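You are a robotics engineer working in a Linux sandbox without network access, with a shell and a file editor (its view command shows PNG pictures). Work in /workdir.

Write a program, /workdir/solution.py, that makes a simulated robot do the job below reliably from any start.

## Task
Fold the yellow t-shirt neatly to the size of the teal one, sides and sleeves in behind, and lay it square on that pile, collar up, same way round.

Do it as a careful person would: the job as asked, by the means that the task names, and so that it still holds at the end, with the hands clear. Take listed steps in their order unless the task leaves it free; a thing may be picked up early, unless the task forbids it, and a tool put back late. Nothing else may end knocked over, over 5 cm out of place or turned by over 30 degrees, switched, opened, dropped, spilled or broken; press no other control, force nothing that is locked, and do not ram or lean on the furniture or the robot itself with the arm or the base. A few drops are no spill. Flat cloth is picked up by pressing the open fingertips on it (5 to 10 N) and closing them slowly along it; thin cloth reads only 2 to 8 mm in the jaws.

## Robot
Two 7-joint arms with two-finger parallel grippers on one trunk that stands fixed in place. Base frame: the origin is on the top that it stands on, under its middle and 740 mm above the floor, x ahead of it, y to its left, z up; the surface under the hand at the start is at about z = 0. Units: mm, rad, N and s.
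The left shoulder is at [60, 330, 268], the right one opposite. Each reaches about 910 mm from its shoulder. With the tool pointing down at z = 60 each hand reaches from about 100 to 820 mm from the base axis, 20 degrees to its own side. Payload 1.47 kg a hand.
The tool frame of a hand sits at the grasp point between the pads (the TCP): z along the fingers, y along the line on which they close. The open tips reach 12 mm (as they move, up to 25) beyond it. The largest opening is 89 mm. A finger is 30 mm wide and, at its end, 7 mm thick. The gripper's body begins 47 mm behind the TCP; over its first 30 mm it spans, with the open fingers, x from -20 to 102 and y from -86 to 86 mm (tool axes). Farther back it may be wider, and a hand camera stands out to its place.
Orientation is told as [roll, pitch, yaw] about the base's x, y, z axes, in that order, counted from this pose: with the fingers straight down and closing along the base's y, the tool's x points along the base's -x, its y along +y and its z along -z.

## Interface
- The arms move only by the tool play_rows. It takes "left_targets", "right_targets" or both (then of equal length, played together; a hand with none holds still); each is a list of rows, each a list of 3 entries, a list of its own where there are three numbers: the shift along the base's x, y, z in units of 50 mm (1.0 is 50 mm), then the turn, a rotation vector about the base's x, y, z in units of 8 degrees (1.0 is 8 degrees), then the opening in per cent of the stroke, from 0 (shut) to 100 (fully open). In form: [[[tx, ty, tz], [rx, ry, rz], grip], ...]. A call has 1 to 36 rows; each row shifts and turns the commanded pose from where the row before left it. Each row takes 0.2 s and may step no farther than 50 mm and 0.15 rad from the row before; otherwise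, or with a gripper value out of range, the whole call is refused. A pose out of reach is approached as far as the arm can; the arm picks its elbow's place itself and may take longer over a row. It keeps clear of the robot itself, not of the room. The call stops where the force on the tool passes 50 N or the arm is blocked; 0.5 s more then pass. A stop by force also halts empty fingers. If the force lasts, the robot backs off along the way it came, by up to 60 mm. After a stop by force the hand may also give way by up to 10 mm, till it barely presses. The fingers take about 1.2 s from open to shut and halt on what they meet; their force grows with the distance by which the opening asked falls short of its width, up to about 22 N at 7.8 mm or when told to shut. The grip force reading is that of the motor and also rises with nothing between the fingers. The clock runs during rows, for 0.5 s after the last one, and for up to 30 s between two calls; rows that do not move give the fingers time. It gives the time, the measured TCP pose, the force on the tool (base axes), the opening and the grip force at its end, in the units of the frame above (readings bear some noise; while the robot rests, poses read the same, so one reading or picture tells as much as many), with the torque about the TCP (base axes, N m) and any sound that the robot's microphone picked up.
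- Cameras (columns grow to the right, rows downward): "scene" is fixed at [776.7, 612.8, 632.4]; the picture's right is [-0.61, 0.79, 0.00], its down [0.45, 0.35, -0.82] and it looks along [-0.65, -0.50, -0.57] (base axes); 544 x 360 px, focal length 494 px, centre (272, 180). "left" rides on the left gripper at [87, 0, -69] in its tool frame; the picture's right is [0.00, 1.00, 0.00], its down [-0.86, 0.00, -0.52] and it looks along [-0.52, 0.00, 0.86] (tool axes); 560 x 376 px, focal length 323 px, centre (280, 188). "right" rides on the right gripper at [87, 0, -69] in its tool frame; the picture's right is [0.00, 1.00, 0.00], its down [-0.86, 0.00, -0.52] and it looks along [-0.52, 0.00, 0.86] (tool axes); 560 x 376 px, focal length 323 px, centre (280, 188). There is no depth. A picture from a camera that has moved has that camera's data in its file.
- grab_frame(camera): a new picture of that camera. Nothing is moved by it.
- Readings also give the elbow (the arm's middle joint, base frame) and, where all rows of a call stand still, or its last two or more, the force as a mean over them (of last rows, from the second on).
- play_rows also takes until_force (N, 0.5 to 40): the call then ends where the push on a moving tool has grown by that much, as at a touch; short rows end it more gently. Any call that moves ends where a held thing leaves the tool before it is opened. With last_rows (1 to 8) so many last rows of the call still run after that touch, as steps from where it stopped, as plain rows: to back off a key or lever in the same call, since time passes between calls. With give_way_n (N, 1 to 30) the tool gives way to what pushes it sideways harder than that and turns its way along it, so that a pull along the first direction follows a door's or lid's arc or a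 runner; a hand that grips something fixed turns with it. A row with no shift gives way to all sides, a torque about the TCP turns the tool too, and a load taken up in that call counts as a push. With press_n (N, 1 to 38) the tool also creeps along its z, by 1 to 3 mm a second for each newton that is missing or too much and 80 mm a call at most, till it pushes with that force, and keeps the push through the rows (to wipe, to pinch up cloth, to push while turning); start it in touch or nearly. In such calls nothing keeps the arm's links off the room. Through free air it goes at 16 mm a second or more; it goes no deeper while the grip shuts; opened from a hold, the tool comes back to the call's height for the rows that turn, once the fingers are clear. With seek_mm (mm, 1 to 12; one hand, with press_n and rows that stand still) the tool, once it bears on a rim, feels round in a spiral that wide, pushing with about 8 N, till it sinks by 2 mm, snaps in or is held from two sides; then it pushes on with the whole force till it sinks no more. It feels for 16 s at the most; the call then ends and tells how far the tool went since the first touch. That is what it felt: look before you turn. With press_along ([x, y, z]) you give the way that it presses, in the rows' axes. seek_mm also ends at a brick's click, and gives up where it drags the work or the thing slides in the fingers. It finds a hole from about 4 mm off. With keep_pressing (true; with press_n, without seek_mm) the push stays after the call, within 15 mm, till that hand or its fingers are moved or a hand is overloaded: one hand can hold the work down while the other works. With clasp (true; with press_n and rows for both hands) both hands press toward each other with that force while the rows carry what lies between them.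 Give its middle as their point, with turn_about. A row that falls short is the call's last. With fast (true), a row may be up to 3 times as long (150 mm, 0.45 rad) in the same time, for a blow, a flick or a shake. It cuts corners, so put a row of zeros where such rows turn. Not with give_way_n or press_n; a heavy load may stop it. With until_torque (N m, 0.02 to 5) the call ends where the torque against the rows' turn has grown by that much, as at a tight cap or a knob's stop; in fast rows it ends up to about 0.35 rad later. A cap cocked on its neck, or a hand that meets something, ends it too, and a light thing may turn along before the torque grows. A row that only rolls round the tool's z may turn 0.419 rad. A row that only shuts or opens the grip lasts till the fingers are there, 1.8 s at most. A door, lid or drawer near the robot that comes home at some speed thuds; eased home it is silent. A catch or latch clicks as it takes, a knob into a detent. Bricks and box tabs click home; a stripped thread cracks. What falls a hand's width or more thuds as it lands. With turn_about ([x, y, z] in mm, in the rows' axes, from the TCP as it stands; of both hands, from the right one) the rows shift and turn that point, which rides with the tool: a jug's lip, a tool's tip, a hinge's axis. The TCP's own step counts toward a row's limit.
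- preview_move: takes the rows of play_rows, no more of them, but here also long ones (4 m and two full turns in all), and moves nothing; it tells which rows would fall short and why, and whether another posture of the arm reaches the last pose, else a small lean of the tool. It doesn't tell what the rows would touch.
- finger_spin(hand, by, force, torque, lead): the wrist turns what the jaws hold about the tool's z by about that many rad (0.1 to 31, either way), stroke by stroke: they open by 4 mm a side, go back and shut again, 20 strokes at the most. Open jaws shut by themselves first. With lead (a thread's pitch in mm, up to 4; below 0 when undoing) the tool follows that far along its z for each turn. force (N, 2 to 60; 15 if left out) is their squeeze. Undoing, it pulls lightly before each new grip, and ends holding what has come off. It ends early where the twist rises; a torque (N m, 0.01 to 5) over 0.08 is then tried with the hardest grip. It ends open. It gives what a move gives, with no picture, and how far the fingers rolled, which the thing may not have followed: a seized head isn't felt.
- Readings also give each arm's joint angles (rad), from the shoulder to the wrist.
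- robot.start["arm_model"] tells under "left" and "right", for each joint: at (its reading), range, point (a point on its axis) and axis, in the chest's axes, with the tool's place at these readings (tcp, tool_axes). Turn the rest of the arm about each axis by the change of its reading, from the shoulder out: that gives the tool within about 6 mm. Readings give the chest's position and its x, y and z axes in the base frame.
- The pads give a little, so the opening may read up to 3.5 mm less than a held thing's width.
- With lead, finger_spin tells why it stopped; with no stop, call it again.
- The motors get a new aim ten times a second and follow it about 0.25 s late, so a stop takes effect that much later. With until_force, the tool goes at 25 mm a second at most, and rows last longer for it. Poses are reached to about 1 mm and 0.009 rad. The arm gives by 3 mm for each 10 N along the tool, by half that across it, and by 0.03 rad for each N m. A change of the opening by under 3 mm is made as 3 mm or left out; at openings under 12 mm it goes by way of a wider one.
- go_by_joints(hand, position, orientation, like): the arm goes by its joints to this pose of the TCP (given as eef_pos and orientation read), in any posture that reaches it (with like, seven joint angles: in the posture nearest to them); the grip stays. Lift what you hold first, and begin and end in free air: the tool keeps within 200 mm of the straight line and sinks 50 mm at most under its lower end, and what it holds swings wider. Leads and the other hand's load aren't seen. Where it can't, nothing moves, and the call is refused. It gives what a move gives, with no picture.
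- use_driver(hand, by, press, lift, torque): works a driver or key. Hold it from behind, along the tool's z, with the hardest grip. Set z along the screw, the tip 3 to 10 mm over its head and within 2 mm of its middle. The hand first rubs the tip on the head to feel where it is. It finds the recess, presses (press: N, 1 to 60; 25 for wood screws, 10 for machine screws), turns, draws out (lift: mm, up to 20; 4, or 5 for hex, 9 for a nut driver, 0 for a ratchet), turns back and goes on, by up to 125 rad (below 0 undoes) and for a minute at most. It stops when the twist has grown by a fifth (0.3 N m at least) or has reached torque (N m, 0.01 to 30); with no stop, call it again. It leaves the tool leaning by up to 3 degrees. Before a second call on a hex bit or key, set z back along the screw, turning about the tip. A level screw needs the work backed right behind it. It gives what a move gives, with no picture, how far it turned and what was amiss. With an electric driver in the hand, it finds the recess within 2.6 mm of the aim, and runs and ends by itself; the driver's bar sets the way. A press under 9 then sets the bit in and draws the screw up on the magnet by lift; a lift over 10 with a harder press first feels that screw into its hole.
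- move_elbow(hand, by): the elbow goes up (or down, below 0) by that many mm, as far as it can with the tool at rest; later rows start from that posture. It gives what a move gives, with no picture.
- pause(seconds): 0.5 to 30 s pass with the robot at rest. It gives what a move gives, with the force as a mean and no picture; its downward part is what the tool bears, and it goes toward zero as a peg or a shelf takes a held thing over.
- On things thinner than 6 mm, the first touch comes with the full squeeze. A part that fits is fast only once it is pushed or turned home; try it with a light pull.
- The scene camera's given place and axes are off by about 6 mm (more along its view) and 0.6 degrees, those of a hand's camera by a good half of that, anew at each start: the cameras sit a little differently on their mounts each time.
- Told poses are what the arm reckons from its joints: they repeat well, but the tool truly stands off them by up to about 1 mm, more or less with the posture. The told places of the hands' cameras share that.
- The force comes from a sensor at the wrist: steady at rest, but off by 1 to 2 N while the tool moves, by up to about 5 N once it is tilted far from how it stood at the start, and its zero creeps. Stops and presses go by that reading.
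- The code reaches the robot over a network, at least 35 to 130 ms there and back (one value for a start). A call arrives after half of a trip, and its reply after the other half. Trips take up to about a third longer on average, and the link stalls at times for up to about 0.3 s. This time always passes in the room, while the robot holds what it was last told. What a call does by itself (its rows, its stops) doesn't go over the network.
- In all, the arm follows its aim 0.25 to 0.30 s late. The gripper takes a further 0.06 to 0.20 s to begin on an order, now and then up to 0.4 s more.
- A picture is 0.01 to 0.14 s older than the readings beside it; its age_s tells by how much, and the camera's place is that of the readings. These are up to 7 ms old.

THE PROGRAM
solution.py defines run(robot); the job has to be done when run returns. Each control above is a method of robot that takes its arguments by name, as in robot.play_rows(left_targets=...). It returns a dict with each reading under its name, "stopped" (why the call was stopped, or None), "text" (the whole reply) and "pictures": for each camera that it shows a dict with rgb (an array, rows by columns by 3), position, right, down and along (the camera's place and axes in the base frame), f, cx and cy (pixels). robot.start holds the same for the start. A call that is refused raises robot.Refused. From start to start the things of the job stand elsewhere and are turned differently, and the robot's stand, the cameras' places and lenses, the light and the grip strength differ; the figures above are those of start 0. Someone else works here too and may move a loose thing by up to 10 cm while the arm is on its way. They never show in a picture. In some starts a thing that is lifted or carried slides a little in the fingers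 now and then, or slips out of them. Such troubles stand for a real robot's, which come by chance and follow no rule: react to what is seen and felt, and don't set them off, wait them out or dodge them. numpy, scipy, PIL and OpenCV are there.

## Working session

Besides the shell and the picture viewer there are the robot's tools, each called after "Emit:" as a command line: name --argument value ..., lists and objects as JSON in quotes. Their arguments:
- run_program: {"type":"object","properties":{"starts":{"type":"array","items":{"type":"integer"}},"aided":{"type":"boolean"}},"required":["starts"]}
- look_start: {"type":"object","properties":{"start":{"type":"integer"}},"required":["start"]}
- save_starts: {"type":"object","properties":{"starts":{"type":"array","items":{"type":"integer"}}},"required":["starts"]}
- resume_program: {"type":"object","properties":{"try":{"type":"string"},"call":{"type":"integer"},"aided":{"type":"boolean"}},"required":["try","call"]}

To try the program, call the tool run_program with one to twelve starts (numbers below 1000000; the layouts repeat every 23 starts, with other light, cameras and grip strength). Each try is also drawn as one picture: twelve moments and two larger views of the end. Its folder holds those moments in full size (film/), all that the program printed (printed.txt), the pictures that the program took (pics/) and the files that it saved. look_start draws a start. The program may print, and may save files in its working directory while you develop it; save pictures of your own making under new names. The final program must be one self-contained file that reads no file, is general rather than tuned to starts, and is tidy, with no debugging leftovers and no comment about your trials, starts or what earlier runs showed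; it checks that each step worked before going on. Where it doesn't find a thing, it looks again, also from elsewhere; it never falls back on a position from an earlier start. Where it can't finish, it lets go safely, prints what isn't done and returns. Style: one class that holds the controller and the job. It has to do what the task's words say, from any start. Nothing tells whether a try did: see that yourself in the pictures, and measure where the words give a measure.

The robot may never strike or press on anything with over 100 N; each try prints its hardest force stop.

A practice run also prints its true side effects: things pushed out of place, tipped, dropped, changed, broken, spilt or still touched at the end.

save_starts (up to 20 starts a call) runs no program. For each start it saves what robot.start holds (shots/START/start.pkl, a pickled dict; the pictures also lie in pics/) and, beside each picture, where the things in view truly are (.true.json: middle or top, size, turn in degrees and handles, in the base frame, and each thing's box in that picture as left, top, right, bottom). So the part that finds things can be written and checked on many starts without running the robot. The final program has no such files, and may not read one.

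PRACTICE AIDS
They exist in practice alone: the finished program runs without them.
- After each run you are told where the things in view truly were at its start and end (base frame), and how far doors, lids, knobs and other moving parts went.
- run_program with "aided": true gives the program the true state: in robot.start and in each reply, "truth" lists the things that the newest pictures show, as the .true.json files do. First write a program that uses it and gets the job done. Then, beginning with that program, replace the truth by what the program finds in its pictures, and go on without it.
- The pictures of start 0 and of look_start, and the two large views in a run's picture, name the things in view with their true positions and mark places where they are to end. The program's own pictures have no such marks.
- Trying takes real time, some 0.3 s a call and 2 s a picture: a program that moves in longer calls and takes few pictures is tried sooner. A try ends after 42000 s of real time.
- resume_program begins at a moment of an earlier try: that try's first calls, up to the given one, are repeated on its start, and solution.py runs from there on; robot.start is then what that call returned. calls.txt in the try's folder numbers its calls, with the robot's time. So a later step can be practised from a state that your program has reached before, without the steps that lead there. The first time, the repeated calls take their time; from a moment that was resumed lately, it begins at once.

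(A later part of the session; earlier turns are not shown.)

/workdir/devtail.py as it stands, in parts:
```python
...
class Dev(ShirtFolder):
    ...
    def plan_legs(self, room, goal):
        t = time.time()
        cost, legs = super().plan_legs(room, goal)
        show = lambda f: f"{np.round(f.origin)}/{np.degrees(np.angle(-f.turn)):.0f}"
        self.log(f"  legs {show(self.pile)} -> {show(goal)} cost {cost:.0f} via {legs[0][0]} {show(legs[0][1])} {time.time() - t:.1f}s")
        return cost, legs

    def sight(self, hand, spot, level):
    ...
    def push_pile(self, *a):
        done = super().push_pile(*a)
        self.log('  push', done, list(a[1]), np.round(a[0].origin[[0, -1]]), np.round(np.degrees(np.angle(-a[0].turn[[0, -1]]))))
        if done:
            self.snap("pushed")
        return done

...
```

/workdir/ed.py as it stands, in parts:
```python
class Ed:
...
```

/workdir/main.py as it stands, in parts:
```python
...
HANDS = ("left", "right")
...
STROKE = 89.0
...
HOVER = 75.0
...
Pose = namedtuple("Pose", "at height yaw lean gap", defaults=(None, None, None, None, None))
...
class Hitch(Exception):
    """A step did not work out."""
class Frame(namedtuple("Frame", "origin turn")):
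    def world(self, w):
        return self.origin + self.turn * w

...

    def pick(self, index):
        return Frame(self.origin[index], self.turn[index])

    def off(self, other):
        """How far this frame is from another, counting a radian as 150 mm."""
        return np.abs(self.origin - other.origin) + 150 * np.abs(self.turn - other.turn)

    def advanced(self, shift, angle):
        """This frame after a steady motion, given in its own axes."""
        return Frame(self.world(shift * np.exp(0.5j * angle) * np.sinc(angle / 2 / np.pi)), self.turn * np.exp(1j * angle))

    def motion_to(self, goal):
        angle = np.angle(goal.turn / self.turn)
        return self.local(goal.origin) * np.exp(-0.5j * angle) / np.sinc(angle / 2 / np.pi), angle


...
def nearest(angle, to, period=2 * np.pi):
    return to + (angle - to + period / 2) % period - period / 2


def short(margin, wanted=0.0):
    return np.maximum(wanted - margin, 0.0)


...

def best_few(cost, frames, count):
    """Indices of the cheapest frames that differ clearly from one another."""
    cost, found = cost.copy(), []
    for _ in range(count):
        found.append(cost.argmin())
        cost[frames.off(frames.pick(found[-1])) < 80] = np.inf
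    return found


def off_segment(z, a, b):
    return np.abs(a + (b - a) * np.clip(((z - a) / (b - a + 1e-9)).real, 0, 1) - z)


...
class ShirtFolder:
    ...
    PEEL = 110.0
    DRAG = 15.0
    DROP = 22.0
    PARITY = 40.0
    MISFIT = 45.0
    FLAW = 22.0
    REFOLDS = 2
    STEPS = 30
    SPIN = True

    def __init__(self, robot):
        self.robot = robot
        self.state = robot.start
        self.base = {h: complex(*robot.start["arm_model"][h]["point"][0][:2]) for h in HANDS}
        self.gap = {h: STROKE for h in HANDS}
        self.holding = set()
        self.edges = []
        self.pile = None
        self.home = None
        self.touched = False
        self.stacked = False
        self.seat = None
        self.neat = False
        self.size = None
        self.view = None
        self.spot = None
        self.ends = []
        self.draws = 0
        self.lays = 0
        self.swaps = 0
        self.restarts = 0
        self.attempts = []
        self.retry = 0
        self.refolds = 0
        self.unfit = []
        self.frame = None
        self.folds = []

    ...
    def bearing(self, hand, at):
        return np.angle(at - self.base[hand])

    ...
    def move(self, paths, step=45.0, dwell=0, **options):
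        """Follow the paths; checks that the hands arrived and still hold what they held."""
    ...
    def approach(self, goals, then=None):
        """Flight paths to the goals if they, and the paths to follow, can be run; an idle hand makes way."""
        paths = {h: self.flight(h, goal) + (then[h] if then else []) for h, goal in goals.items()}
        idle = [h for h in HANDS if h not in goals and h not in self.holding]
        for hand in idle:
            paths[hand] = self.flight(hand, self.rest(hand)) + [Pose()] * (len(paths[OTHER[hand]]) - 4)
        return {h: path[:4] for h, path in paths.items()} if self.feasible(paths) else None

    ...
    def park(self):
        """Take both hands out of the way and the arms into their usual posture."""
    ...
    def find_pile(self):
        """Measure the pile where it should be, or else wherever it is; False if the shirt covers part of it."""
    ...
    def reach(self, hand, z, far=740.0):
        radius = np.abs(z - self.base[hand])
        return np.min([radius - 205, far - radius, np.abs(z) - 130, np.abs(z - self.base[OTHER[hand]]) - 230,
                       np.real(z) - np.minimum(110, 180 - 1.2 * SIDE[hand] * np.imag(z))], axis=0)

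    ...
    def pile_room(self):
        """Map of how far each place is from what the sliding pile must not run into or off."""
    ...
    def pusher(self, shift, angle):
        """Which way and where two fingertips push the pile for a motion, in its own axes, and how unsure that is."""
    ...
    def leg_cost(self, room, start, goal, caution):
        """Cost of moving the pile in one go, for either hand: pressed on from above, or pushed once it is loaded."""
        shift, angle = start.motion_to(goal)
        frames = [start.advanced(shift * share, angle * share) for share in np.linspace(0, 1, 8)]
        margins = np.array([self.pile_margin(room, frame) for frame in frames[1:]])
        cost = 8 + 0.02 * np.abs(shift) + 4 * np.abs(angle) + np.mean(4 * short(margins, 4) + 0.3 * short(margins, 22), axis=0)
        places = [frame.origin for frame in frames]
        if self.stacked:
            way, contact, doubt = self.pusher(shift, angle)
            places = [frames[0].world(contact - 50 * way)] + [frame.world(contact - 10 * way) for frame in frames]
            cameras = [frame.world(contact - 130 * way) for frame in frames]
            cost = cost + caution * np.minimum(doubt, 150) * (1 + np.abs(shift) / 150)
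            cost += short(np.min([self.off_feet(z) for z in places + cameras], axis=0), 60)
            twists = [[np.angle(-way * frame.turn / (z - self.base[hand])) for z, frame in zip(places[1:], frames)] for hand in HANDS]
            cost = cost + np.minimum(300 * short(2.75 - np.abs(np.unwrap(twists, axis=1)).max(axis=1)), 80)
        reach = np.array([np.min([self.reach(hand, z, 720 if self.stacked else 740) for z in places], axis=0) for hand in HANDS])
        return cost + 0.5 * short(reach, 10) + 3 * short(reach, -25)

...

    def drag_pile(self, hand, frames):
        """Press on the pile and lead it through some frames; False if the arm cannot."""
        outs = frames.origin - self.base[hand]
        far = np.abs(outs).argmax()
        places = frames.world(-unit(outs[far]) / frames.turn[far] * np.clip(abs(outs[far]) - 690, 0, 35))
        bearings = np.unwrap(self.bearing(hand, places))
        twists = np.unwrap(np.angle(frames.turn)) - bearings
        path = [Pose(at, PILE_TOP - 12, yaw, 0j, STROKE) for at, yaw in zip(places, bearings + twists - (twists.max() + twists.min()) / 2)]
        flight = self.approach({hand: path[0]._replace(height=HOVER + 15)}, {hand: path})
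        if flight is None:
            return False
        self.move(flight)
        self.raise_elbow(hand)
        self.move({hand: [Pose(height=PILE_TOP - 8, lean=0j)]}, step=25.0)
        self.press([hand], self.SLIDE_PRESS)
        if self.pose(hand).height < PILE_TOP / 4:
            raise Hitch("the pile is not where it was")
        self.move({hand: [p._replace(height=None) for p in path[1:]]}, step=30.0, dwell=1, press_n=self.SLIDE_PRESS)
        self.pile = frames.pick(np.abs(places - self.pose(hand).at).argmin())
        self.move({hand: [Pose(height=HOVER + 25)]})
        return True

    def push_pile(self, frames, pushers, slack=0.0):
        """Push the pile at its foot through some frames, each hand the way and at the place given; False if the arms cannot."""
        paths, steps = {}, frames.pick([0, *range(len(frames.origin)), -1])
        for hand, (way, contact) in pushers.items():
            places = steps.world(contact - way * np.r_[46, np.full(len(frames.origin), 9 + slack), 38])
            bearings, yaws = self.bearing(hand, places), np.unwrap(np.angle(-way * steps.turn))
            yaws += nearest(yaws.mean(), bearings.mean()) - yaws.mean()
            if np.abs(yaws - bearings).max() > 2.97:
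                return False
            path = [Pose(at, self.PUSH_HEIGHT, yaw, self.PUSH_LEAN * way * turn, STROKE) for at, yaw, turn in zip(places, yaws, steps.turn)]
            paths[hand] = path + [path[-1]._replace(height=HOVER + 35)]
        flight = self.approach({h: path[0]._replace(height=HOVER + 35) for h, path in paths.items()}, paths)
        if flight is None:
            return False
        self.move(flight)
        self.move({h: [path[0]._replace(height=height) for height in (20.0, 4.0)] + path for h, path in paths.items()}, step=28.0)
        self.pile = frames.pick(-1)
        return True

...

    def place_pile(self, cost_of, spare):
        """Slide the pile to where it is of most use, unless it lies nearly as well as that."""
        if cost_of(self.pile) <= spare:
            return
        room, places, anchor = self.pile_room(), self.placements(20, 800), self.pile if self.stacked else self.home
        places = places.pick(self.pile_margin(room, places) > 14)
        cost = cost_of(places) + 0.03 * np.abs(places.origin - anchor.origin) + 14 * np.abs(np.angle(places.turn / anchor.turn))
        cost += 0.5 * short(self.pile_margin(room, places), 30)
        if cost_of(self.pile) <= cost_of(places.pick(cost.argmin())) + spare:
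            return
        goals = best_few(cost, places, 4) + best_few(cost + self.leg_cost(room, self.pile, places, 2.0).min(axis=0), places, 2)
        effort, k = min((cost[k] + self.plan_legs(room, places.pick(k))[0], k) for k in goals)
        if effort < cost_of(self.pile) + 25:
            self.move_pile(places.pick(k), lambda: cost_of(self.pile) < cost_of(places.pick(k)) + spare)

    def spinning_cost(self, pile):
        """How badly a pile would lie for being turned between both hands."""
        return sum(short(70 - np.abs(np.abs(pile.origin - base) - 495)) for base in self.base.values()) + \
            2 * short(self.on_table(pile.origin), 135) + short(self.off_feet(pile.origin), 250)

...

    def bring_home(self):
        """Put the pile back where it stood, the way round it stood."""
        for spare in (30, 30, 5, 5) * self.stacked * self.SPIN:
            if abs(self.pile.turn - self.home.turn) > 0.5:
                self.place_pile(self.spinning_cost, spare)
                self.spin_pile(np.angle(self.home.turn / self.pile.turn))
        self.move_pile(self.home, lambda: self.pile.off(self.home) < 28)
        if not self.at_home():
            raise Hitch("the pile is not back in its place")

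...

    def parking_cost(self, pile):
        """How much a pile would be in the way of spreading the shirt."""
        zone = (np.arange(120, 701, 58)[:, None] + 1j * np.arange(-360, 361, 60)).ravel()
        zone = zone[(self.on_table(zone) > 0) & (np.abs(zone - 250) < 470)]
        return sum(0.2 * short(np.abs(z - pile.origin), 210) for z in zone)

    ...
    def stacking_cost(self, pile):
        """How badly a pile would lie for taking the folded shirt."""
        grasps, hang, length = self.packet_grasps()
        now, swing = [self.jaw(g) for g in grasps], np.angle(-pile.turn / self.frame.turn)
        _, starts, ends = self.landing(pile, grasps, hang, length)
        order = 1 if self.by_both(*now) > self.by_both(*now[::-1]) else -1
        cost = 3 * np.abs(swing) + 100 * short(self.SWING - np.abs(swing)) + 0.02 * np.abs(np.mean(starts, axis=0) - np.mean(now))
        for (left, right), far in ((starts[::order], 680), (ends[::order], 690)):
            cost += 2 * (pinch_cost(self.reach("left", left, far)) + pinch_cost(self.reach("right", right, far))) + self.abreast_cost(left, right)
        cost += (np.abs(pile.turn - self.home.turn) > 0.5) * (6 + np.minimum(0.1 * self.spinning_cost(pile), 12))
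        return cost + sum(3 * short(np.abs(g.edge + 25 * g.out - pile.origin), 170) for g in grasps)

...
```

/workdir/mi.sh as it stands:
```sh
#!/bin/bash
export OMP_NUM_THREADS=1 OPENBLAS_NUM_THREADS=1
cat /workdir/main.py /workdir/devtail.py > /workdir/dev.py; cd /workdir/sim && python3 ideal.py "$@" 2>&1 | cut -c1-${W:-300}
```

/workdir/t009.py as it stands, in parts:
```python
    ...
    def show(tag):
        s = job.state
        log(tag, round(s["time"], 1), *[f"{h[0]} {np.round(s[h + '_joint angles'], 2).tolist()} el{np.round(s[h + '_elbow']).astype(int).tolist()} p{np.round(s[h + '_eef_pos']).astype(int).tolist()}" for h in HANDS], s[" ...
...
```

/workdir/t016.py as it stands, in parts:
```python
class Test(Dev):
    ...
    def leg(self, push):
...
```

```bash
cd /workdir && cp main.py main_017pre.py && cat ed.py && cat > /tmp/e1.py <<'E'
import sys; sys.path.insert(0,'/workdir')
from ed import Ed
e=Ed('/workdir/main.py')
s=open('/workdir/main.py').read()
def between(a,b): return s[s.index(a):s.index(b)]
rep=[]
rep.append(('''    def pick(self, index):
        return Frame(self.origin[index], self.turn[index])
''','''    def pick(self, index):
        return Frame(self.origin[index], self.turn[index])

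    def joined(self, other):
        return Frame(np.append(self.origin, other.origin), np.append(self.turn, other.turn))
'''))
rep.append((between('def best_few','def off_segment'),'''def best_few(cost, frames, count, spacing=80.0):
    """Indices of the cheapest frames that differ clearly from one another."""
    cost, found = cost.copy(), []
    for _ in range(count):
        found.append(cost.argmin())
        cost[frames.off(frames.pick(found[-1])) < spacing] = np.inf
    return np.array(found)


def miss(frames, goal):
    """Cost of leaving the pile at some frames and not at its goal."""
    shift, turn = np.abs(frames.origin - goal.origin), np.abs(frames.turn - goal.turn)
    return 0.4 * shift + 50 * turn + 3 * short(22 - shift) + 300 * short(0.22 - turn)


'''))
rep.append((between('        reach = np.array([np.min([self.reach(hand, z, 720','    def drag_pile'),'''        reach = np.array([np.min([self.reach(hand, z, 700 if self.stacked else 740) for z in places], axis=0) for hand in HANDS])
        cost = cost + 0.3 * short(reach, 10) + 4 * short(reach, -20)
        for hand, a, b in self.barred:
            cost[HANDS.index(hand)] += 40 * (start.off(a) + goal.off(b) < 130)
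        return cost

    def one_leg_from(self, frame):
        """Frames to which the pile can be moved from a frame in one go, or from which it can be moved there."""
        way, length, slant, bend = (a.ravel() for a in np.meshgrid(1j ** np.arange(4), np.geomspace(12, 600, 26), *[np.linspace(-1, 1, 9)] * 2))
        if self.stacked:
            return frame.advanced(way * length * (1 + 0.36j * slant), bend * length / 260)
        return frame.advanced(way * length * np.exp(0.7j * slant), 2.4 * bend)

    def plan_legs(self, room, goal):
        """Cost of the best way of up to three legs to a goal for the pile, and the hand and the end of its first leg."""
        near = goal.advanced(*(a.ravel() for a in np.meshgrid([0, 16, -16, 16j, -16j], np.linspace(-0.2, 0.2, 5))))
        vias, lasts = (near.joined(self.one_leg_from(frame)) for frame in (self.pile, goal))
        first = self.leg_cost(room, self.pile, vias, 2.0)
        rest, last = (np.minimum(self.leg_cost(room, frames, goal, 0.7).min(axis=0), miss(frames, goal)) for frames in (vias, lasts))
        some = best_few(first.min(axis=0) + 0.02 * vias.off(goal), vias, 240, np.clip(vias.off(self.pile) / 2, 20, 90))
        ends = best_few(last + 0.02 * lasts.off(self.pile), lasts, 240, np.clip(lasts.off(goal) / 2, 12, 90))
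        middle = self.leg_cost(room, vias.pick(some[:, None]), lasts.pick(ends), 0.7).min(axis=0)
        rest[some] = np.minimum(rest[some], (middle + last[ends]).min(axis=1))
        cost = first + 0.9 * rest + 100 * (rest > 15) * (vias.off(self.pile) < 50)
        hand, via = np.unravel_index(cost.argmin(), cost.shape)
        return cost.min(), HANDS[hand], vias.pick(via)

'''))
rep.append((between('    def push_pile','    def place_pile'),'''    def push_pile(self, hand, frames, way, contact):
        """Push the pile at its foot through some frames, the way and at the place given; False if the arm cannot."""
        steps = frames.pick([0, *range(len(frames.origin)), -1])
        places = steps.world(contact - way * np.r_[46, np.full(len(frames.origin), 9), 38])
        bearings, yaws = self.bearing(hand, places), np.unwrap(np.angle(-way * steps.turn))
        yaws += nearest(yaws.mean(), bearings.mean()) - yaws.mean()
        path = [Pose(at, self.PUSH_HEIGHT, yaw, self.PUSH_LEAN * way * turn, STROKE) for at, yaw, turn in zip(places, yaws, steps.turn)]
        path.append(path[-1]._replace(height=HOVER + 35))
        flight = np.abs(yaws - bearings).max() < 2.97 and self.approach({hand: path[0]._replace(height=HOVER + 35)}, {hand: path})
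        if not flight:
            return False
        self.move(flight)
        self.move({hand: [path[0]._replace(height=height) for height in (20.0, 4.0)] + path}, step=28.0)
        self.pile = frames.pick(-1)
        return True

    def slide(self, hand, goal):
        """Move the pile to a goal by a steady motion and measure it afresh; False if the arm cannot."""
        shift, angle = self.pile.motion_to(goal)
        shares = np.linspace(0, 1, int(abs(shift) / 55 + abs(angle) / 0.26) + 2)
        frames, self.touched = self.pile.advanced(shift * shares, angle * shares), True
        self.park()
        done = self.push_pile(hand, frames, *self.pusher(shift, angle)[:2]) if self.stacked else self.drag_pile(hand, frames)
        if done:
            self.find_pile()
        return done

    def move_pile(self, goal, good_enough):
        """Slide the pile towards a goal, looking after each leg, until it lies well enough or gets no nearer."""
        costs, self.barred = [np.inf] * 2, []
        while len(costs) + len(self.barred) < 16 and not good_enough():
            cost, hand, via = self.plan_legs(self.pile_room(), goal)
            if cost + 8 > miss(self.pile, goal) or cost > costs[-2] and not self.stacked:
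                break
            if self.slide(hand, via):
                costs.append(cost)
            else:
                self.barred.append((hand, self.pile, via))

'''))
rep.append(('''goals = best_few(cost, places, 4) + best_few(cost + self.leg_cost(room, self.pile, places, 2.0).min(axis=0), places, 2)
        effort, k = min((cost[k] + self.plan_legs(room, places.pick(k))[0], k) for k in goals)''',
'''goals = {*best_few(cost, places, 4), *best_few(cost + self.leg_cost(room, self.pile, places, 2.0).min(axis=0), places, 2)}
        effort, k = min((cost[k] + self.plan_legs(room, places.pick(k))[0], k) for k in goals)'''))
rep.append((between('    def spinning_cost','    def parking_cost'),'''    def bring_home(self):
        """Put the pile back where it stood, the way round it stood."""
        self.move_pile(self.home, lambda: miss(self.pile, self.home) < 12)
        if abs(self.pile.origin - self.home.origin) > 32 or abs(self.pile.turn - self.home.turn) > 0.35:
            raise Hitch("the pile is not back in its place")

'''))
rep.append(('''(np.abs(pile.turn - self.home.turn) > 0.5) * (6 + np.minimum(0.1 * self.spinning_cost(pile), 12))''','''15 * short(0.5 - np.abs(np.angle(pile.turn / self.home.turn)))'''))
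rep.append(("    SPIN = True\n",""))
rep.append(("        self.touched = False\n        self.stacked = False\n","        self.touched = False\n        self.barred = []\n        self.stacked = False\n"))
for a,b in rep:
    assert s.count(a)==1,a
    s=s.replace(a,b)
open('/workdir/main.py','w').write(s)
d=open('/workdir/devtail.py').read()
d=d.replace('''        cost, legs = super().plan_legs(room, goal)''','''        cost, hand, via = super().plan_legs(room, goal)''').replace('''via {legs[0][0]} {show(legs[0][1])}''','''via {hand} {show(via)}''').replace("        return cost, legs\n","        return cost, hand, via\n")
d=d.replace("self.log('  push', done, list(a[1]), np.round(a[0].origin[[0, -1]]), np.round(np.degrees(np.angle(-a[0].turn[[0, -1]]))))","self.log('  push', done, a[0], np.round(a[1].origin[[0, -1]]), np.round(np.degrees(np.angle(-a[1].turn[[0, -1]]))))")
open('/workdir/devtail.py','w').write(d)
E
python3 /tmp/e1.py && time ./mi.sh "[4,1,22,7,20,14]" ""
```

```text
class Ed:
    def __init__(s, f='/workdir/main.py'): s.f=f; s.s=open(f).read()
    def sub(s,a,b):
        assert a in s.s, a
        s.s=s.s.replace(a,b)
    def block(s,a,b,new):
        i=s.s.index(a); j=s.s.index(b,i); s.s=s.s[:i]+new+s.s[j:]
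    def save(s): open(s.f,'w').write(s.s)
4 L4 OK   t=388 act=0 prev=58 wall=27 {'off': [14, -11], 'edges': [-6.0, 11.0, -1.0, 4.0], 'neck': [11, 11], 'top': 58, 'red': 1798, 'fill': 0.89, 'ops': 'dLLLfffS'} | The yellow shirt lies folded on the pile. | []
1 L1 OK   t=435 act=0 prev=70 wall=29 {'off': [5, 0], 'edges': [-4.0, 6.0, -12.0, -4.0], 'neck': [1, -1], 'top': 58, 'red': 1798, 'fill': 0.9, 'ops': 'dLLLLfffS'} | The yellow shirt lies folded on the pile. | ["140 left: the arm would meet the robot's body [113.  89.  31.] [ 277. -359.   31.]"]
22 L22 OK   t=846 act=0 prev=221 wall=52 {'off': [6, 0], 'edges': [-12.0, -2.0, 3.0, 3.0], 'neck': [-14, 15], 'top': 58, 'red': 1800, 'fill': 0.91, 'ops': 'ddLLdLLdLLxdLLLfffS'} | The yellow shirt lies folded on the pile. | ['518 the arm would meet the other arm 2 26 [60.0, 330.0, 134.0, 58.0] [150.
7 L7 FAIL t=1085 act=0 prev=189 wall=61 {'off': [24, -5], 'edges': [-176.0, 82.0, 230.0, 362.0], 'neck': [163, 347], 'top': 7, 'red': 0, 'fill': 0.17, 'ops': 'dLLLLLLLdLLLLLfxxxdLLLLLLLfxx'} | Not done: the yellow shirt does not lie folded on the pile. | ["856 left: the arm would meet the robot's bo
20 L20 OK   t=450 act=0 prev=71 wall=23 {'off': [4, 3], 'edges': [-5.0, 2.0, -4.0, 4.0], 'neck': [-2, 6], 'top': 58, 'red': 1797, 'fill': 0.91, 'ops': 'ddLLLfffS'} | The yellow shirt lies folded on the pile. | ['bump']
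14 L14 OK   t=443 act=0 prev=69 wall=21 {'off': [14, 0], 'edges': [-16.0, 4.0, -13.0, -0.0], 'neck': [-23, -2], 'top': 58, 'red': 1798, 'fill': 0.89, 'ops': 'ddLLLfffS'} | The yellow shirt lies folded on the pile. | []
real	1m51.616s
user	3m22.116s
sys	0m1.505s
```

```bash
cd /workdir && for s in 4 1 22 20; do echo == $s; grep -v "^  #" /tmp/mock/start$s/log.txt | grep -v "^  took\|stackplan\|plan span"| sed 's/size.*found//' | cut -c1-130 | awk '{ if ($1=="pile" && $2==p) next; p=$2; print }' | head -70; done
```

```text
== 4
  edges [(-90, 386.0), (0, 922.0), (90, 426.0)]
  pile (760-201j) yaw 3  True
  legs (760-201j)/3 -> (740+320j)/-0 cost 26 via right (683-16j)/3 0.4s
  legs (760-201j)/3 -> (740-300j)/90 cost 17 via right (740-300j)/90 0.4s
  legs (760-201j)/3 -> (740-280j)/-0 cost 10 via right (740-280j)/-0 0.4s
  legs (760-201j)/3 -> (740+340j)/-90 cost 36 via right (709+28j)/3 0.5s
  legs (760-201j)/3 -> (740+340j)/90 cost 32 via right (694-15j)/37 0.4s
  legs (760-201j)/3 -> (740+320j)/-0 cost 26 via right (683-16j)/3 0.4s
  pile (686-21j) yaw 2  True
  legs (686-21j)/2 -> (740+320j)/-0 cost 15 via left (740+320j)/-0 0.4s
  pile (745+303j) yaw -0  True
NOTE 1 spread score=-956.0 hems=[0.0, 0.0] sleeves=[0.0, 0.0] front=0.0 misfit=inf ends=[] at (691-256j) -130
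  pile (745+303j) yaw -0  True
NOTE 2 drawn score=470.58 ends=[(356.63+274.35j), (400.94-194.14j)]
  pile (745+303j) yaw -0  True
NOTE 3 spread score=828.0 hems=[0.0, 1.0] sleeves=[1.0, 1.0] front=0.0 misfit=181.85 ends=[(530.4+239.8j), (609.6-209.8j)] at (369
  pile (745+304j) yaw -0  True
NOTE 4 spread score=940.0 hems=[1.0, 1.0] sleeves=[1.0, 1.0] front=1.0 misfit=85.19 ends=[(457.3+270.3j), (682.7-120.2j)] at (683+
  pile (745+303j) yaw -0  True
NOTE 5 spread score=1592.0 hems=[1.0, 1.0] sleeves=[1.0, 1.0] front=0.0 misfit=2.87 ends=[(529.4+242.2j), (670.45-2.2j)] at (238-9
  pile (745+303j) yaw -0  True
NOTE 6 fold folds=[1.0] misfit=4.57 box=[343.11, 438.0] at (238-93j) 30
  pile (745+303j) yaw -0  True
NOTE 7 fold folds=[1.0, -1.0] misfit=4.81 box=[196.05, 437.79] at (236-88j) 29
  pile (745+303j) yaw -0  True
NOTE 8 fold folds=[1.0, -1.0, 0.0] misfit=9.42 box=[201.2, 228.47] at (228-75j) 28
  legs (745+303j)/-0 -> (360-260j)/-90 cost 30 via left (360-260j)/-90 0.5s
  legs (745+303j)/-0 -> (420-240j)/-80 cost 27 via left (420-240j)/-80 0.5s
  legs (745+303j)/-0 -> (540-180j)/-60 cost 23 via left (540-180j)/-60 0.4s
  legs (745+303j)/-0 -> (480-200j)/-70 cost 25 via left (480-200j)/-70 0.4s
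  legs (745+303j)/-0 -> (420-240j)/-80 cost 27 via left (420-240j)/-80 0.4s
  pile (437-225j) yaw -76  True
NOTE 9 pile low=[-10.6, 0.79] high=[2.33, 3.05] printed=(-3.11+62.6j) size=(199.25+227.68j) turn=-1.87 fill=0.93 at (437-225j) -16
  legs (437-225j)/-76 -> (760-201j)/3 cost 44 via right (322+28j)/-15 0.4s
  push True right [437.-225.j 322. +28.j] [-76. -15.]
  pile (327+26j) yaw -15  True
  legs (327+26j)/-15 -> (760-201j)/3 cost 27 via right (760-201j)/-9 0.5s
  push True right [327. +26.j 760.-201.j] [-15.  -9.]
  pile (751-190j) yaw -8  True
  legs (751-190j)/-8 -> (760-201j)/3 cost 18 via right (762-196j)/-8 0.5s
== 1
  edges [(0, 542.0), (90, 470.0)]
  pile (363+272j) yaw 97  True
  legs (363+272j)/97 -> (280-580j)/100 cost 63 via left (446+118j)/-160 0.5s
  legs (363+272j)/97 -> (360-620j)/60 cost 62 via left (386+325j)/97 0.5s
  legs (363+272j)/97 -> (420-580j)/90 cost 71 via left (440+254j)/97 0.5s
  legs (363+272j)/97 -> (200-580j)/100 cost 64 via left (443+223j)/-160 0.4s
  legs (363+272j)/97 -> (360-580j)/100 cost 66 via left (446+118j)/-160 0.5s
  legs (363+272j)/97 -> (280-580j)/40 cost 63 via left (376+328j)/97 0.4s
  legs (363+272j)/97 -> (280-580j)/100 cost 63 via left (446+118j)/-160 0.4s
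  pile (436+124j) yaw -165  True
  legs (436+124j)/-165 -> (280-580j)/100 cost 48 via right (412-466j)/160 0.4s
  pile (418-450j) yaw 162  True
  legs (418-450j)/162 -> (280-580j)/100 cost 16 via right (280-580j)/100 0.4s
  pile (284-579j) yaw 103  True
NOTE 1 spread score=-1692.0 hems=[0.0, 0.0] sleeves=[0.0, 0.0] front=0.0 misfit=inf ends=[] at (375-316j) 47
  pile (284-579j) yaw 103  True
NOTE 2 drawn score=490.95 ends=[(438.09-280.62j), (395.65+208.49j)]
NOTE 3 hitch blocked: left: the arm would meet the robot's body 
  pile (284-579j) yaw 103  True
NOTE 4 spread score=796.0 hems=[0.0, 1.0] sleeves=[1.0, 1.0] front=0.0 misfit=181.54 ends=[(113.4+89.1j), (276.6-359.1j)] at (358+
  pile (284-579j) yaw 103  True
NOTE 5 spread score=952.0 hems=[1.0, 1.0] sleeves=[1.0, 1.0] front=0.0 misfit=84.82 ends=[(262.8+270.4j), (37.2-120.5j)] at (42+14
  pile (284-579j) yaw 103  True
NOTE 6 spread score=1228.0 hems=[1.0, 1.0] sleeves=[0.0, 1.0] front=0.0 misfit=2.5 ends=[(447.6+168.3j), (182.4+71.7j)] at (466-27
  pile (284-579j) yaw 103  True
NOTE 7 spread score=1260.0 hems=[1.0, 1.0] sleeves=[1.0, 1.0] front=0.0 misfit=2.22 ends=[(165+141.1j), (165-141.1j)] at (581+16j)
  pile (284-579j) yaw 103  True
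NOTE 8 fold folds=[1.0] misfit=3.79 box=[337.85, 411.45] at (581+15j) -178
  pile (284-579j) yaw 103  True
NOTE 9 fold folds=[1.0, -1.0] misfit=3.05 box=[191.16, 408.5] at (585+15j) -178
  pile (284-579j) yaw 103  True
NOTE 10 fold folds=[1.0, -1.0, 0.0] misfit=3.93 box=[194.26, 208.19] at (578+18j) -177
  legs (284-579j)/103 -> (440+220j)/90 cost 54 via right (230-170j)/172 0.4s
  legs (284-579j)/103 -> (400-220j)/70 cost 18 via right (400-220j)/70 0.5s
  legs (284-579j)/103 -> (420+280j)/80 cost 53 via right (337-268j)/138 0.4s
  legs (284-579j)/103 -> (440-200j)/90 cost 17 via right (440-200j)/90 0.4s
  legs (284-579j)/103 -> (440-200j)/90 cost 17 via right (440-200j)/90 0.4s
  pile (434-212j) yaw 91  True
NOTE 11 pile low=[-4.6, -12.2] high=[1.96, -6.32] printed=(-5.58+50.46j) size=(192.06+232.62j) turn=1.26 fill=0.94 at (434-212j) 1
  legs (434-212j)/91 -> (363+272j)/97 cost 18 via right (363+272j)/97 0.5s
  push True right [434.-212.j 363.+272.j] [91. 97.]
  pile (363+267j) yaw 96  True
== 22
  edges [(0, 498.0), (90, 522.0)]
  pile (280+267j) yaw 90  True
  legs (280+267j)/90 -> (340-640j)/90 cost 79 via left (388+218j)/21 0.4s
  legs (280+267j)/90 -> (280-580j)/90 cost 74 via left (388+218j)/21 0.4s
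  legs (280+267j)/90 -> (120-580j)/90 cost 77 via left (388+218j)/21 0.4s
  legs (280+267j)/90 -> (360-580j)/90 cost 77 via left (388+218j)/21 0.4s
  legs (280+267j)/90 -> (200-580j)/90 cost 77 via left (388+218j)/21 0.4s
  legs (280+267j)/90 -> (340-800j)/60 cost 78 via left (388+218j)/21 0.4s
  legs (280+267j)/90 -> (280-580j)/90 cost 74 via left (388+218j)/21 0.4s
  pile (386+224j) yaw 24  True
  legs (386+224j)/24 -> (280-580j)/90 cost 71 via left (363+313j)/24 0.4s
  pile (364+310j) yaw 24  True
  legs (364+310j)/24 -> (280-580j)/90 cost 69 via left (419-118j)/-10 0.4s
  pile (421-107j) yaw -8  True
  legs (421-107j)/-8 -> (280-580j)/90 cost 31 via right (376-333j)/26 0.4s
  pile (374-329j) yaw 24  True
  legs (374-329j)/24 -> (280-580j)/90 cost 18 via right (280-580j)/90 0.4s
  pile (278-575j) yaw 87  True
NOTE 1 spread score=-1480.0 hems=[0.0, 0.0] sleeves=[0.0, 0.0] front=0.0 misfit=inf ends=[] at (610-14j) 180
  pile (278-576j) yaw 87  True
NOTE 2 drawn score=453.12 ends=[(376.28-291.33j), (415.1+160.12j)]
  pile (278-576j) yaw 87  True
NOTE 3 drawn score=482.74 ends=[(378.57+285.33j), (333.92-195.33j)]
  pile (278-575j) yaw 87  True
NOTE 4 spread score=796.0 hems=[1.0, 0.0] sleeves=[1.0, 1.0] front=0.0 misfit=180.61 ends=[(220.8+485.8j), (139.4+24.3j)] at (376+
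  pile (278-575j) yaw 87  True
NOTE 5 spread score=1476.0 hems=[1.0, 1.0] sleeves=[0.0, 1.0] front=1.0 misfit=2.89 ends=[(17.7+125.3j), (162.3-125.2j)] at (413-6
  pile (278-575j) yaw 86  True
NOTE 6 drawn score=483.35 ends=[(379.3+286.32j), (419.73-195.33j)]
  pile (278-575j) yaw 87  True
NOTE 7 spread score=812.0 hems=[1.0, 0.0] sleeves=[0.0, 1.0] front=0.0 misfit=182.45 ends=[(220.8+486.1j), (139.2+23.9j)] at (377+
  pile (278-576j) yaw 87  True
NOTE 8 spread score=1500.0 hems=[1.0, 1.0] sleeves=[0.0, 1.0] front=1.0 misfit=4.75 ends=[(10.5+136j), (109.48-135.89j)] at (377-1
  pile (278-576j) yaw 87  True
NOTE 9 drawn score=481.98 ends=[(380.89+284.22j), (418.81-196.26j)]
  pile (278-575j) yaw 87  True
NOTE 10 spread score=792.0 hems=[1.0, 0.0] sleeves=[1.0, 1.0] front=1.0 misfit=181.79 ends=[(220.7+485.4j), (139.4+24.6j)] at (373
  pile (278-575j) yaw 87  True
NOTE 11 spread score=1524.0 hems=[1.0, 1.0] sleeves=[0.0, 1.0] front=0.0 misfit=4.17 ends=[(10.5+135.9j), (109.4-135.8j)] at (379-
NOTE 12 hitch blocked: the arm would meet the other arm 2 26 [60.0, 330.0, 134.0, 58.0] [150.0, 311.0, 117.0, 24.0] tips [23.0, 14
  pile (278-576j) yaw 87  True
NOTE 13 spread score=1508.0 hems=[1.0, 1.0] sleeves=[0.0, 1.0] front=0.0 misfit=4.4 ends=[] at (379-110j) 127
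  pile (278-576j) yaw 87  True
NOTE 14 drawn score=483.78 ends=[(377.38+284.36j), (332.48-197.33j)]
  pile (278-575j) yaw 87  True
NOTE 15 spread score=812.0 hems=[1.0, 0.0] sleeves=[0.0, 1.0] front=0.0 misfit=181.09 ends=[(220.8+486.3j), (139.2+23.6j)] at (385
  pile (278-576j) yaw 87  True
NOTE 16 spread score=788.0 hems=[1.0, 1.0] sleeves=[1.0, 1.0] front=0.0 misfit=111.55 ends=[(315+225.2j), (315-225.2j)] at (449-4j
  pile (278-575j) yaw 87  True
NOTE 17 spread score=1112.0 hems=[1.0, 1.0] sleeves=[1.0, 1.0] front=0.0 misfit=2.16 ends=[(165.1+141.1j), (165-141.1j)] at (578-1
  pile (278-575j) yaw 87  True
NOTE 18 fold folds=[1.0] misfit=5.44 box=[349.46, 371.13] at (578-21j) 179
  pile (278-576j) yaw 87  True
NOTE 19 fold folds=[1.0, -1.0] misfit=3.08 box=[192.93, 370.14] at (579-20j) 179
  pile (278-575j) yaw 87  True
NOTE 20 fold folds=[1.0, -1.0, 0.0] misfit=3.78 box=[196.0, 158.98] at (577-11j) -180
  legs (278-575j)/87 -> (400+300j)/90 cost 52 via right (288-249j)/-170 0.3s
  legs (278-575j)/87 -> (360+220j)/120 cost 50 via right (278-564j)/155 0.3s
  legs (278-575j)/87 -> (400-240j)/90 cost 16 via right (400-240j)/90 0.3s
  legs (278-575j)/87 -> (400+220j)/90 cost 52 via right (300-379j)/121 0.3s
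  legs (278-575j)/87 -> (400-240j)/90 cost 16 via right (400-240j)/90 0.3s
  pile (396-251j) yaw 90  True
NOTE 21 pile low=[1.0, 3.02] high=[9.0, -1.0] printed=(7.82+67.69j) size=(193.04+223.11j) turn=1.32 fill=0.95 at (396-251j) 0
  legs (396-251j)/90 -> (280+267j)/90 cost 19 via right (280+267j)/90 0.3s
  push True right [396.-251.j 280.+267.j] [90. 90.]
  pile (285+261j) yaw 89  True
== 20
  edges [(0, 742.0), (90, 470.0)]
  pile (394+280j) yaw 68  True
  legs (394+280j)/68 -> (320-580j)/70 cost 37 via left (210+77j)/68 0.3s
  legs (394+280j)/68 -> (480-580j)/70 cost 40 via left (189+104j)/34 0.4s
  legs (394+280j)/68 -> (400-580j)/-60 cost 46 via right (400-580j)/-60 0.3s
  legs (394+280j)/68 -> (400-580j)/70 cost 42 via left (177+112j)/68 0.3s
  legs (394+280j)/68 -> (600-560j)/70 cost 43 via left (189+104j)/34 0.3s
  legs (394+280j)/68 -> (440-620j)/-50 cost 47 via right (440-620j)/-50 0.3s
  legs (394+280j)/68 -> (320-580j)/70 cost 37 via left (210+77j)/68 0.4s
  pile (213+83j) yaw 68  True
  legs (213+83j)/68 -> (320-580j)/70 cost 24 via right (320-580j)/70 0.4s
  pile (316-560j) yaw 70  True
NOTE 1 spread score=-1812.0 hems=[0.0, 0.0] sleeves=[0.0, 0.0] front=0.0 misfit=inf ends=[] at (829+5j) -166
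  pile (317-560j) yaw 70  True
NOTE 2 drawn score=461.98 ends=[(506.14+269.19j), (395.45-179.33j)]
  pile (317-560j) yaw 70  True
NOTE 3 drawn score=484.38 ends=[(359.03+278.32j), (398.42-204.45j)]
  pile (317-560j) yaw 70  True
NOTE 4 spread score=812.0 hems=[1.0, 0.0] sleeves=[1.0, 1.0] front=1.0 misfit=140.47 ends=[(570+235.2j), (570-235.1j)] at (343+119
  pile (317-560j) yaw 70  True
NOTE 5 spread score=964.0 hems=[1.0, 1.0] sleeves=[1.0, 1.0] front=0.0 misfit=84.06 ends=[(647+166.7j), (493-256.6j)] at (688-89j)
  pile (317-560j) yaw 70  True
NOTE 6 spread score=1596.0 hems=[1.0, 1.0] sleeves=[1.0, 1.0] front=0.0 misfit=3.28 ends=[(264.5+154j), (215.5-124j)] at (658-59j)
  pile (317-560j) yaw 70  True
NOTE 7 fold folds=[1.0] misfit=4.23 box=[345.49, 437.03] at (658-58j) 171
  pile (317-560j) yaw 70  True
NOTE 8 fold folds=[1.0, -1.0] misfit=5.25 box=[190.29, 436.41] at (657-59j) 170
  pile (317-560j) yaw 70  True
NOTE 9 fold folds=[1.0, -1.0, 0.0] misfit=3.09 box=[192.42, 231.51] at (655-58j) 171
  legs (317-560j)/70 -> (480+220j)/80 cost 42 via right (285-474j)/70 0.3s
  legs (317-560j)/70 -> (260+20j)/90 cost 27 via right (260+20j)/90 0.3s
  legs (317-560j)/70 -> (540+200j)/70 cost 43 via right (240-128j)/70 0.3s
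  legs (317-560j)/70 -> (420+240j)/90 cost 41 via right (285-474j)/70 0.3s
  legs (317-560j)/70 -> (420-260j)/90 cost 16 via right (420-260j)/90 0.3s
  legs (317-560j)/70 -> (480+220j)/80 cost 42 via right (285-474j)/70 0.3s
  pile (286-476j) yaw 70  True
  legs (286-476j)/70 -> (480+220j)/80 cost 37 via right (213+110j)/104 0.3s
  pile (220+94j) yaw 103  True
  legs (220+94j)/103 -> (480+220j)/80 cost 18 via left (480+220j)/80 0.3s
  pile (473+217j) yaw 81  True
NOTE 10 pile low=[-0.7, -3.52] high=[3.82, 1.16] printed=(4.92+58.07j) size=(193.01+234.21j) turn=-0.28 fill=0.94 at (473+217j) -9
  legs (473+217j)/81 -> (394+280j)/68 cost 18 via left (474+244j)/75 0.4s
  push True left [473.+217.j 474.+244.j] [81. 75.]
  pile (475+239j) yaw 76  True
  legs (475+239j)/76 -> (394+280j)/68 cost 13 via left (392+281j)/71 0.4s
  push True left [475.+239.j 392.+281.j] [76. 71.]
  pile (398+277j) yaw 71  True
```

```bash
cd /workdir; python3 -c "import black" 2>&1; python3 -c "import yapf" 2>&1; python3 -c "import pyflakes" 2>&1; awk 'length>120' main.py | wc -l; awk 'length>130' main.py | wc -l;  for d in runs/015_start*; do grep -o "^  #[0-9]* \[[0-9]*|[0-9.]*\]" $d/log.txt | tail -1; done; awk 'length>120 {print NR": "$0}' main.py
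```

```text
Traceback (most recent call last):
  File "<string>", line 1, in <module>
    import black
ModuleNotFoundError: No module named 'black'
Traceback (most recent call last):
  File "<string>", line 1, in <module>
    import yapf
ModuleNotFoundError: No module named 'yapf'
Traceback (most recent call last):
  File "<string>", line 1, in <module>
    import pyflakes
ModuleNotFoundError: No module named 'pyflakes'
69
31
  #334 [7561|560.0]
  #479 [10285|834.8]
  #336 [7965|589.2]
  #391 [7754|711.7]
  #354 [7273|562.1]
  #339 [7670|584.9]
  #394 [9914|719.3]
  #321 [7786|569.4]
  #287 [6828|485.5]
  #364 [7555|619.5]
  #691 [12509|1071.5]
  #546 [11612|903.9]
74:         return Frame(self.world(shift * np.exp(0.5j * angle) * np.sinc(angle / 2 / np.pi)), self.turn * np.exp(1j * angle))
312:         """Run rows, in as many calls as it takes; False if cloth that merely clung to empty fingers ended them early."""
334:             return self.move({h: path[detour.sum(axis=0).argmin() + 1:] for h, path in poses.items()}, step, dwell, **options)
365:         return Pose(now.at + shift, height, lean=max(now.lean, self.stretch_lean(hand, now.at + shift, height), key=abs))
418:                                                          orientation=Rotation.from_matrix(turn @ DOWN).as_euler("xyz").tolist())
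443:         return cv2.remap(rgb, columns, rows, cv2.INTER_LINEAR) + 4, cv2.remap(free, columns, rows, cv2.INTER_LINEAR) > 0.99
527:         _, normal, distance = max((strongest(np.exp(1j * a)) for a in np.radians(np.arange(-120, 121))), key=lambda e: e[0])
552:             return Top(Frame(middle, turn * 1j ** quarter), complex(*(size[::-1] if quarter % 2 else size)), rim, printed)
583:                 self.home = Frame(self.home.origin + self.pile.origin - before.origin, self.home.turn * self.pile.turn / before.turn)
587:         """Score and frame of the best fit of the pattern: to all the cloth, or to what lies behind the ends let go last."""
596:         for (place, out, _), (corner, bisector, _) in itertools.product(corners(view.rim), corners(trace(PATTERN, 4.0), least=1.1)):
602:                 score = max(score, agree[across(rim - ends[0], line) > 25].sum() - missing[across(spots - ends[0], line) > 50].sum())
626:         return short(np.min([self.off_pile(frame.world(w)) for w in np.r_[rim, (rim[::4] + rim.mean()) / 2]], axis=0), 10)
657:         x, y, angle = np.meshgrid(np.arange(60, 750, step), np.arange(-side, side + 1, step), np.radians(np.arange(0, 360, 10)))
670:         return [bearings + np.r_[t[0], np.clip(t[1:], -limit, limit)] for t in twists if abs(t[0]) < 3.0 and np.abs(t).max() < 3.0 + slack]
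694:         paths = {h: [Pose(g.edge + g.out * (g.gap / 2 + FINGER / 2 - g.depth), level, lean=-g.out * tilt if tilt else None, gap=g.gap)] + carry.get(h, [])
696:         for choice in itertools.product(*(self.yaws(h, paths[h], [g.out] + closings.get(h, []), slack) for h, g in grasps.items())):
702:                 return Plan(grasps, level, flight, {h: [p._replace(gap=0.0) for p in path[1:]] for h, path in turned.items()})
706:         """Fly to the grasps, correct them from close by as far as that can be trusted, and pinch; gives the corrections."""
711:         self.move({h: [flight[h][-1]._replace(at=flight[h][-1].at + errors[h], height=level + thickness + rest) for rest in (25, 12, 4, 0)]
733:             self.play({h: [[[0, 0, 0], [0, 0, 0], float(self.gap[h] / STROKE * 100)]] * 4 for h in hands}, press_n=force)
747:                 rows[hand] = [[(np.r_[xy(-grasp.out * sweep), rise] / 50).tolist(), [0, 0, 0], float(gap / STROKE * 100)]
764:         self.move({h: [self.raised(h, self.pose(h).height + rise, tab) for rise in (3, HOVER)] for h, tab in tabs.items()}, step=30.0)
815:             path = [Pose(at, max(now.height * (not grasp), 200.0)), Pose(lift, 520.0)] + self.swing(hand, lift, start, (590.0, 590.0))
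838:         options = [(g, h) for g in wanted + self.tips() for h in sorted(HANDS, key=lambda h: -self.pinchable(h, g.edge))]
840:         if not any(self.plan_take({hand: grasp}, {}, {}) and self.draw_out(hand, grasp) for grasp, hand in options[:12]):
848:             cost += pinch_cost(self.by_pair((tip, end))) + short(self.on_table(tip), 45) + 0.5 * short(self.clear(lay.world(side * 190 - 150j)), 10)
854:         return 2 * pinch_cost(self.by_pair((a, b)) - 10) + sum(0.5 * short(self.clear(lay.world(w)), 10) for w in (-160j, 160 - 160j, -160 - 160j, -325j))
867:             stages = [[shirt.world(flank(w, side)) for w in pair] for pair in ((215 + 120j, 145 + 403j), (-10 + 120j, 50 + 403j))]
872:             cost += self.abreast_cost(left, right, slack) + sum(2 * short(margin(h, z), 12) for h, z in zip(HANDS, (left, right)))
888:             cost = 3 * pinch_cost(self.by_both(left, right)) + cost_of(lay) + 0.02 * np.abs(lay.world(-0.5j * length) - 400)
894:             plans += [Lay(cost[k], grasps, Frame(lay.origin[k], lay.turn[k]), side, span, drape) for k in best_few(cost, lay, 3)]
902:         half = (np.abs(a) + (np.abs(b) - np.abs(a)) * share) * 0.5j * np.exp(1j * (np.angle(a) + (np.angle(b) - np.angle(a)) * share))
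920:             paths[hand] += [Pose(touch, length - 20), Pose(touch + way * (length - 90), 70.0), Pose(ends[k] - way * 25, 22.0), Pose(ends[k], 7.0)]
929:             self.move({h: [Pose(path[3].at + SIDE[h] * line * spare * 0.8)] for h, path in paths.items()}, until_force=2.5)
980:             flat = self.plan_lay(grasps, span, HEM_DRAPE, lambda lay: self.folding_cost(Frame(lay.world(1j * HEM_DRAPE[-1].imag), lay.turn)))
985:                     lays += [lay._replace(cost=lay.cost + flat[0].cost + 10 + 120 * self.swaps, swap=True) for lay in swaps]
1020:         self.note("spread", score=score, hems=[bool(g) for g in hems], sleeves=[bool(g) for g in sleeves], front=front_up, misfit=misfit, frame=frame, ends=ends)
1038:                             key=lambda hs: -min(self.pinchable(h, z) for h, (g, goal) in zip(hs, moves) for z in (g.edge, goal))):
1045:                                for share, rise in ((0.04, 0.3), (0.22, 0.8), (0.5, 1), (0.78, 0.75), (0.96, 0.25), (1, 0))]
1078:             edge -= side * min(short(self.on_table(self.frame.world(edge)), 24) * 1.5, side * edge.real - 150) * (side * edge.real > 150)
1079:             moves.append((self.edge_grasp(edge, side, np.add(self.SIDE_GRASP, extra)), self.frame.world(2 * crease - edge.conjugate())))
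1086:         return [(self.edge_grasp(edge, 1j, self.HEM_GRASP), self.frame.world(edge.conjugate() + 2j * crease)) for edge in edges]
1093:         flips = [self.side_moves(1), self.side_moves(-1), self.half_moves(np.array([1, -1]) * (self.size.real / 2 - 20))]
1113:         plans = (self.plan_flip(self.half_moves(sides - np.array([inset, -inset])), 20.0, self.HALF_ARC) for inset in (20, 14, 26))
1126:             room = np.minimum(room, CELL * (distance_transform_edt(~self.view.cloth) - distance_transform_edt(self.view.cloth)))
1148:         cost = 8 + 0.02 * np.abs(shift) + 4 * np.abs(angle) + np.mean(4 * short(margins, 4) + 0.3 * short(margins, 22), axis=0)
1156:             twists = [[np.angle(-way * frame.turn / (z - self.base[hand])) for z, frame in zip(places[1:], frames)] for hand in HANDS]
1158:         reach = np.array([np.min([self.reach(hand, z, 700 if self.stacked else 740) for z in places], axis=0) for hand in HANDS])
1166:         way, length, slant, bend = (a.ravel() for a in np.meshgrid(1j ** np.arange(4), np.geomspace(12, 600, 26), *[np.linspace(-1, 1, 9)] * 2))
1172:         """Cost of the best way of up to three legs to a goal for the pile, and the hand and the end of its first leg."""
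1176:         rest, last = (np.minimum(self.leg_cost(room, frames, goal, 0.7).min(axis=0), miss(frames, goal)) for frames in (vias, lasts))
1192:         path = [Pose(at, PILE_TOP - 12, yaw, 0j, STROKE) for at, yaw in zip(places, bearings + twists - (twists.max() + twists.min()) / 2)]
1213:         path = [Pose(at, self.PUSH_HEIGHT, yaw, self.PUSH_LEAN * way * turn, STROKE) for at, yaw, turn in zip(places, yaws, steps.turn)]
1215:         flight = np.abs(yaws - bearings).max() < 2.97 and self.approach({hand: path[0]._replace(height=HOVER + 35)}, {hand: path})
1229:         done = self.push_pile(hand, frames, *self.pusher(shift, angle)[:2]) if self.stacked else self.drag_pile(hand, frames)
1252:         cost = cost_of(places) + 0.03 * np.abs(places.origin - anchor.origin) + 14 * np.abs(np.angle(places.turn / anchor.turn))
1256:         goals = {*best_few(cost, places, 4), *best_few(cost + self.leg_cost(room, self.pile, places, 2.0).min(axis=0), places, 2)}
1274:         """The grasps at the two corners of the folded shirt's lower end, the length that hangs from them and its whole length."""
1299:         cost = 3 * np.abs(swing) + 100 * short(self.SWING - np.abs(swing)) + 0.02 * np.abs(np.mean(starts, axis=0) - np.mean(now))
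1301:             cost += 2 * (pinch_cost(self.reach("left", left, far)) + pinch_cost(self.reach("right", right, far))) + self.abreast_cost(left, right)
1315:             aloft = [middle + (np.mean(starts) - middle) * share + (1 - 2 * k) * line * turn for share, turn in zip((0.5, 1), turns)]
1316:             paths[hand] = [Pose(now[k] - out * 12, 60.0), Pose(peeled[k], hang - 10), Pose(aloft[0], top + 25), Pose(aloft[1], top + 25),
1317:                            Pose(starts[k] + way * 8, top - 5), Pose(ends[k] - way * (30 + self.DRAG), PILE_TOP + self.DROP + 50),
1358:             free = (np.abs(w.real) > 145) & (np.abs(w.imag - 115) < 115) & (np.abs(w.real) < 270) & ~np.isin(np.sign(w.real), folds)
1376:         self.note("pile", low=low, high=high, printed=printed, size=top.size, turn=np.degrees(np.angle(top.frame.turn / self.pile.turn)),
1409:             self.note("fold", folds=self.folds, misfit=misfit, frame=self.frame, box=np.ptp(xy(self.frame.local(view.rim)), axis=0))
1446:                     print("The yellow shirt lies folded on the pile." if self.neat else "Not done: the yellow shirt is on the pile, but not neatly.")
1456:         print("Not done: the pile is not back in its place." if self.stacked else "Not done: the yellow shirt does not lie folded on the pile.")
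```

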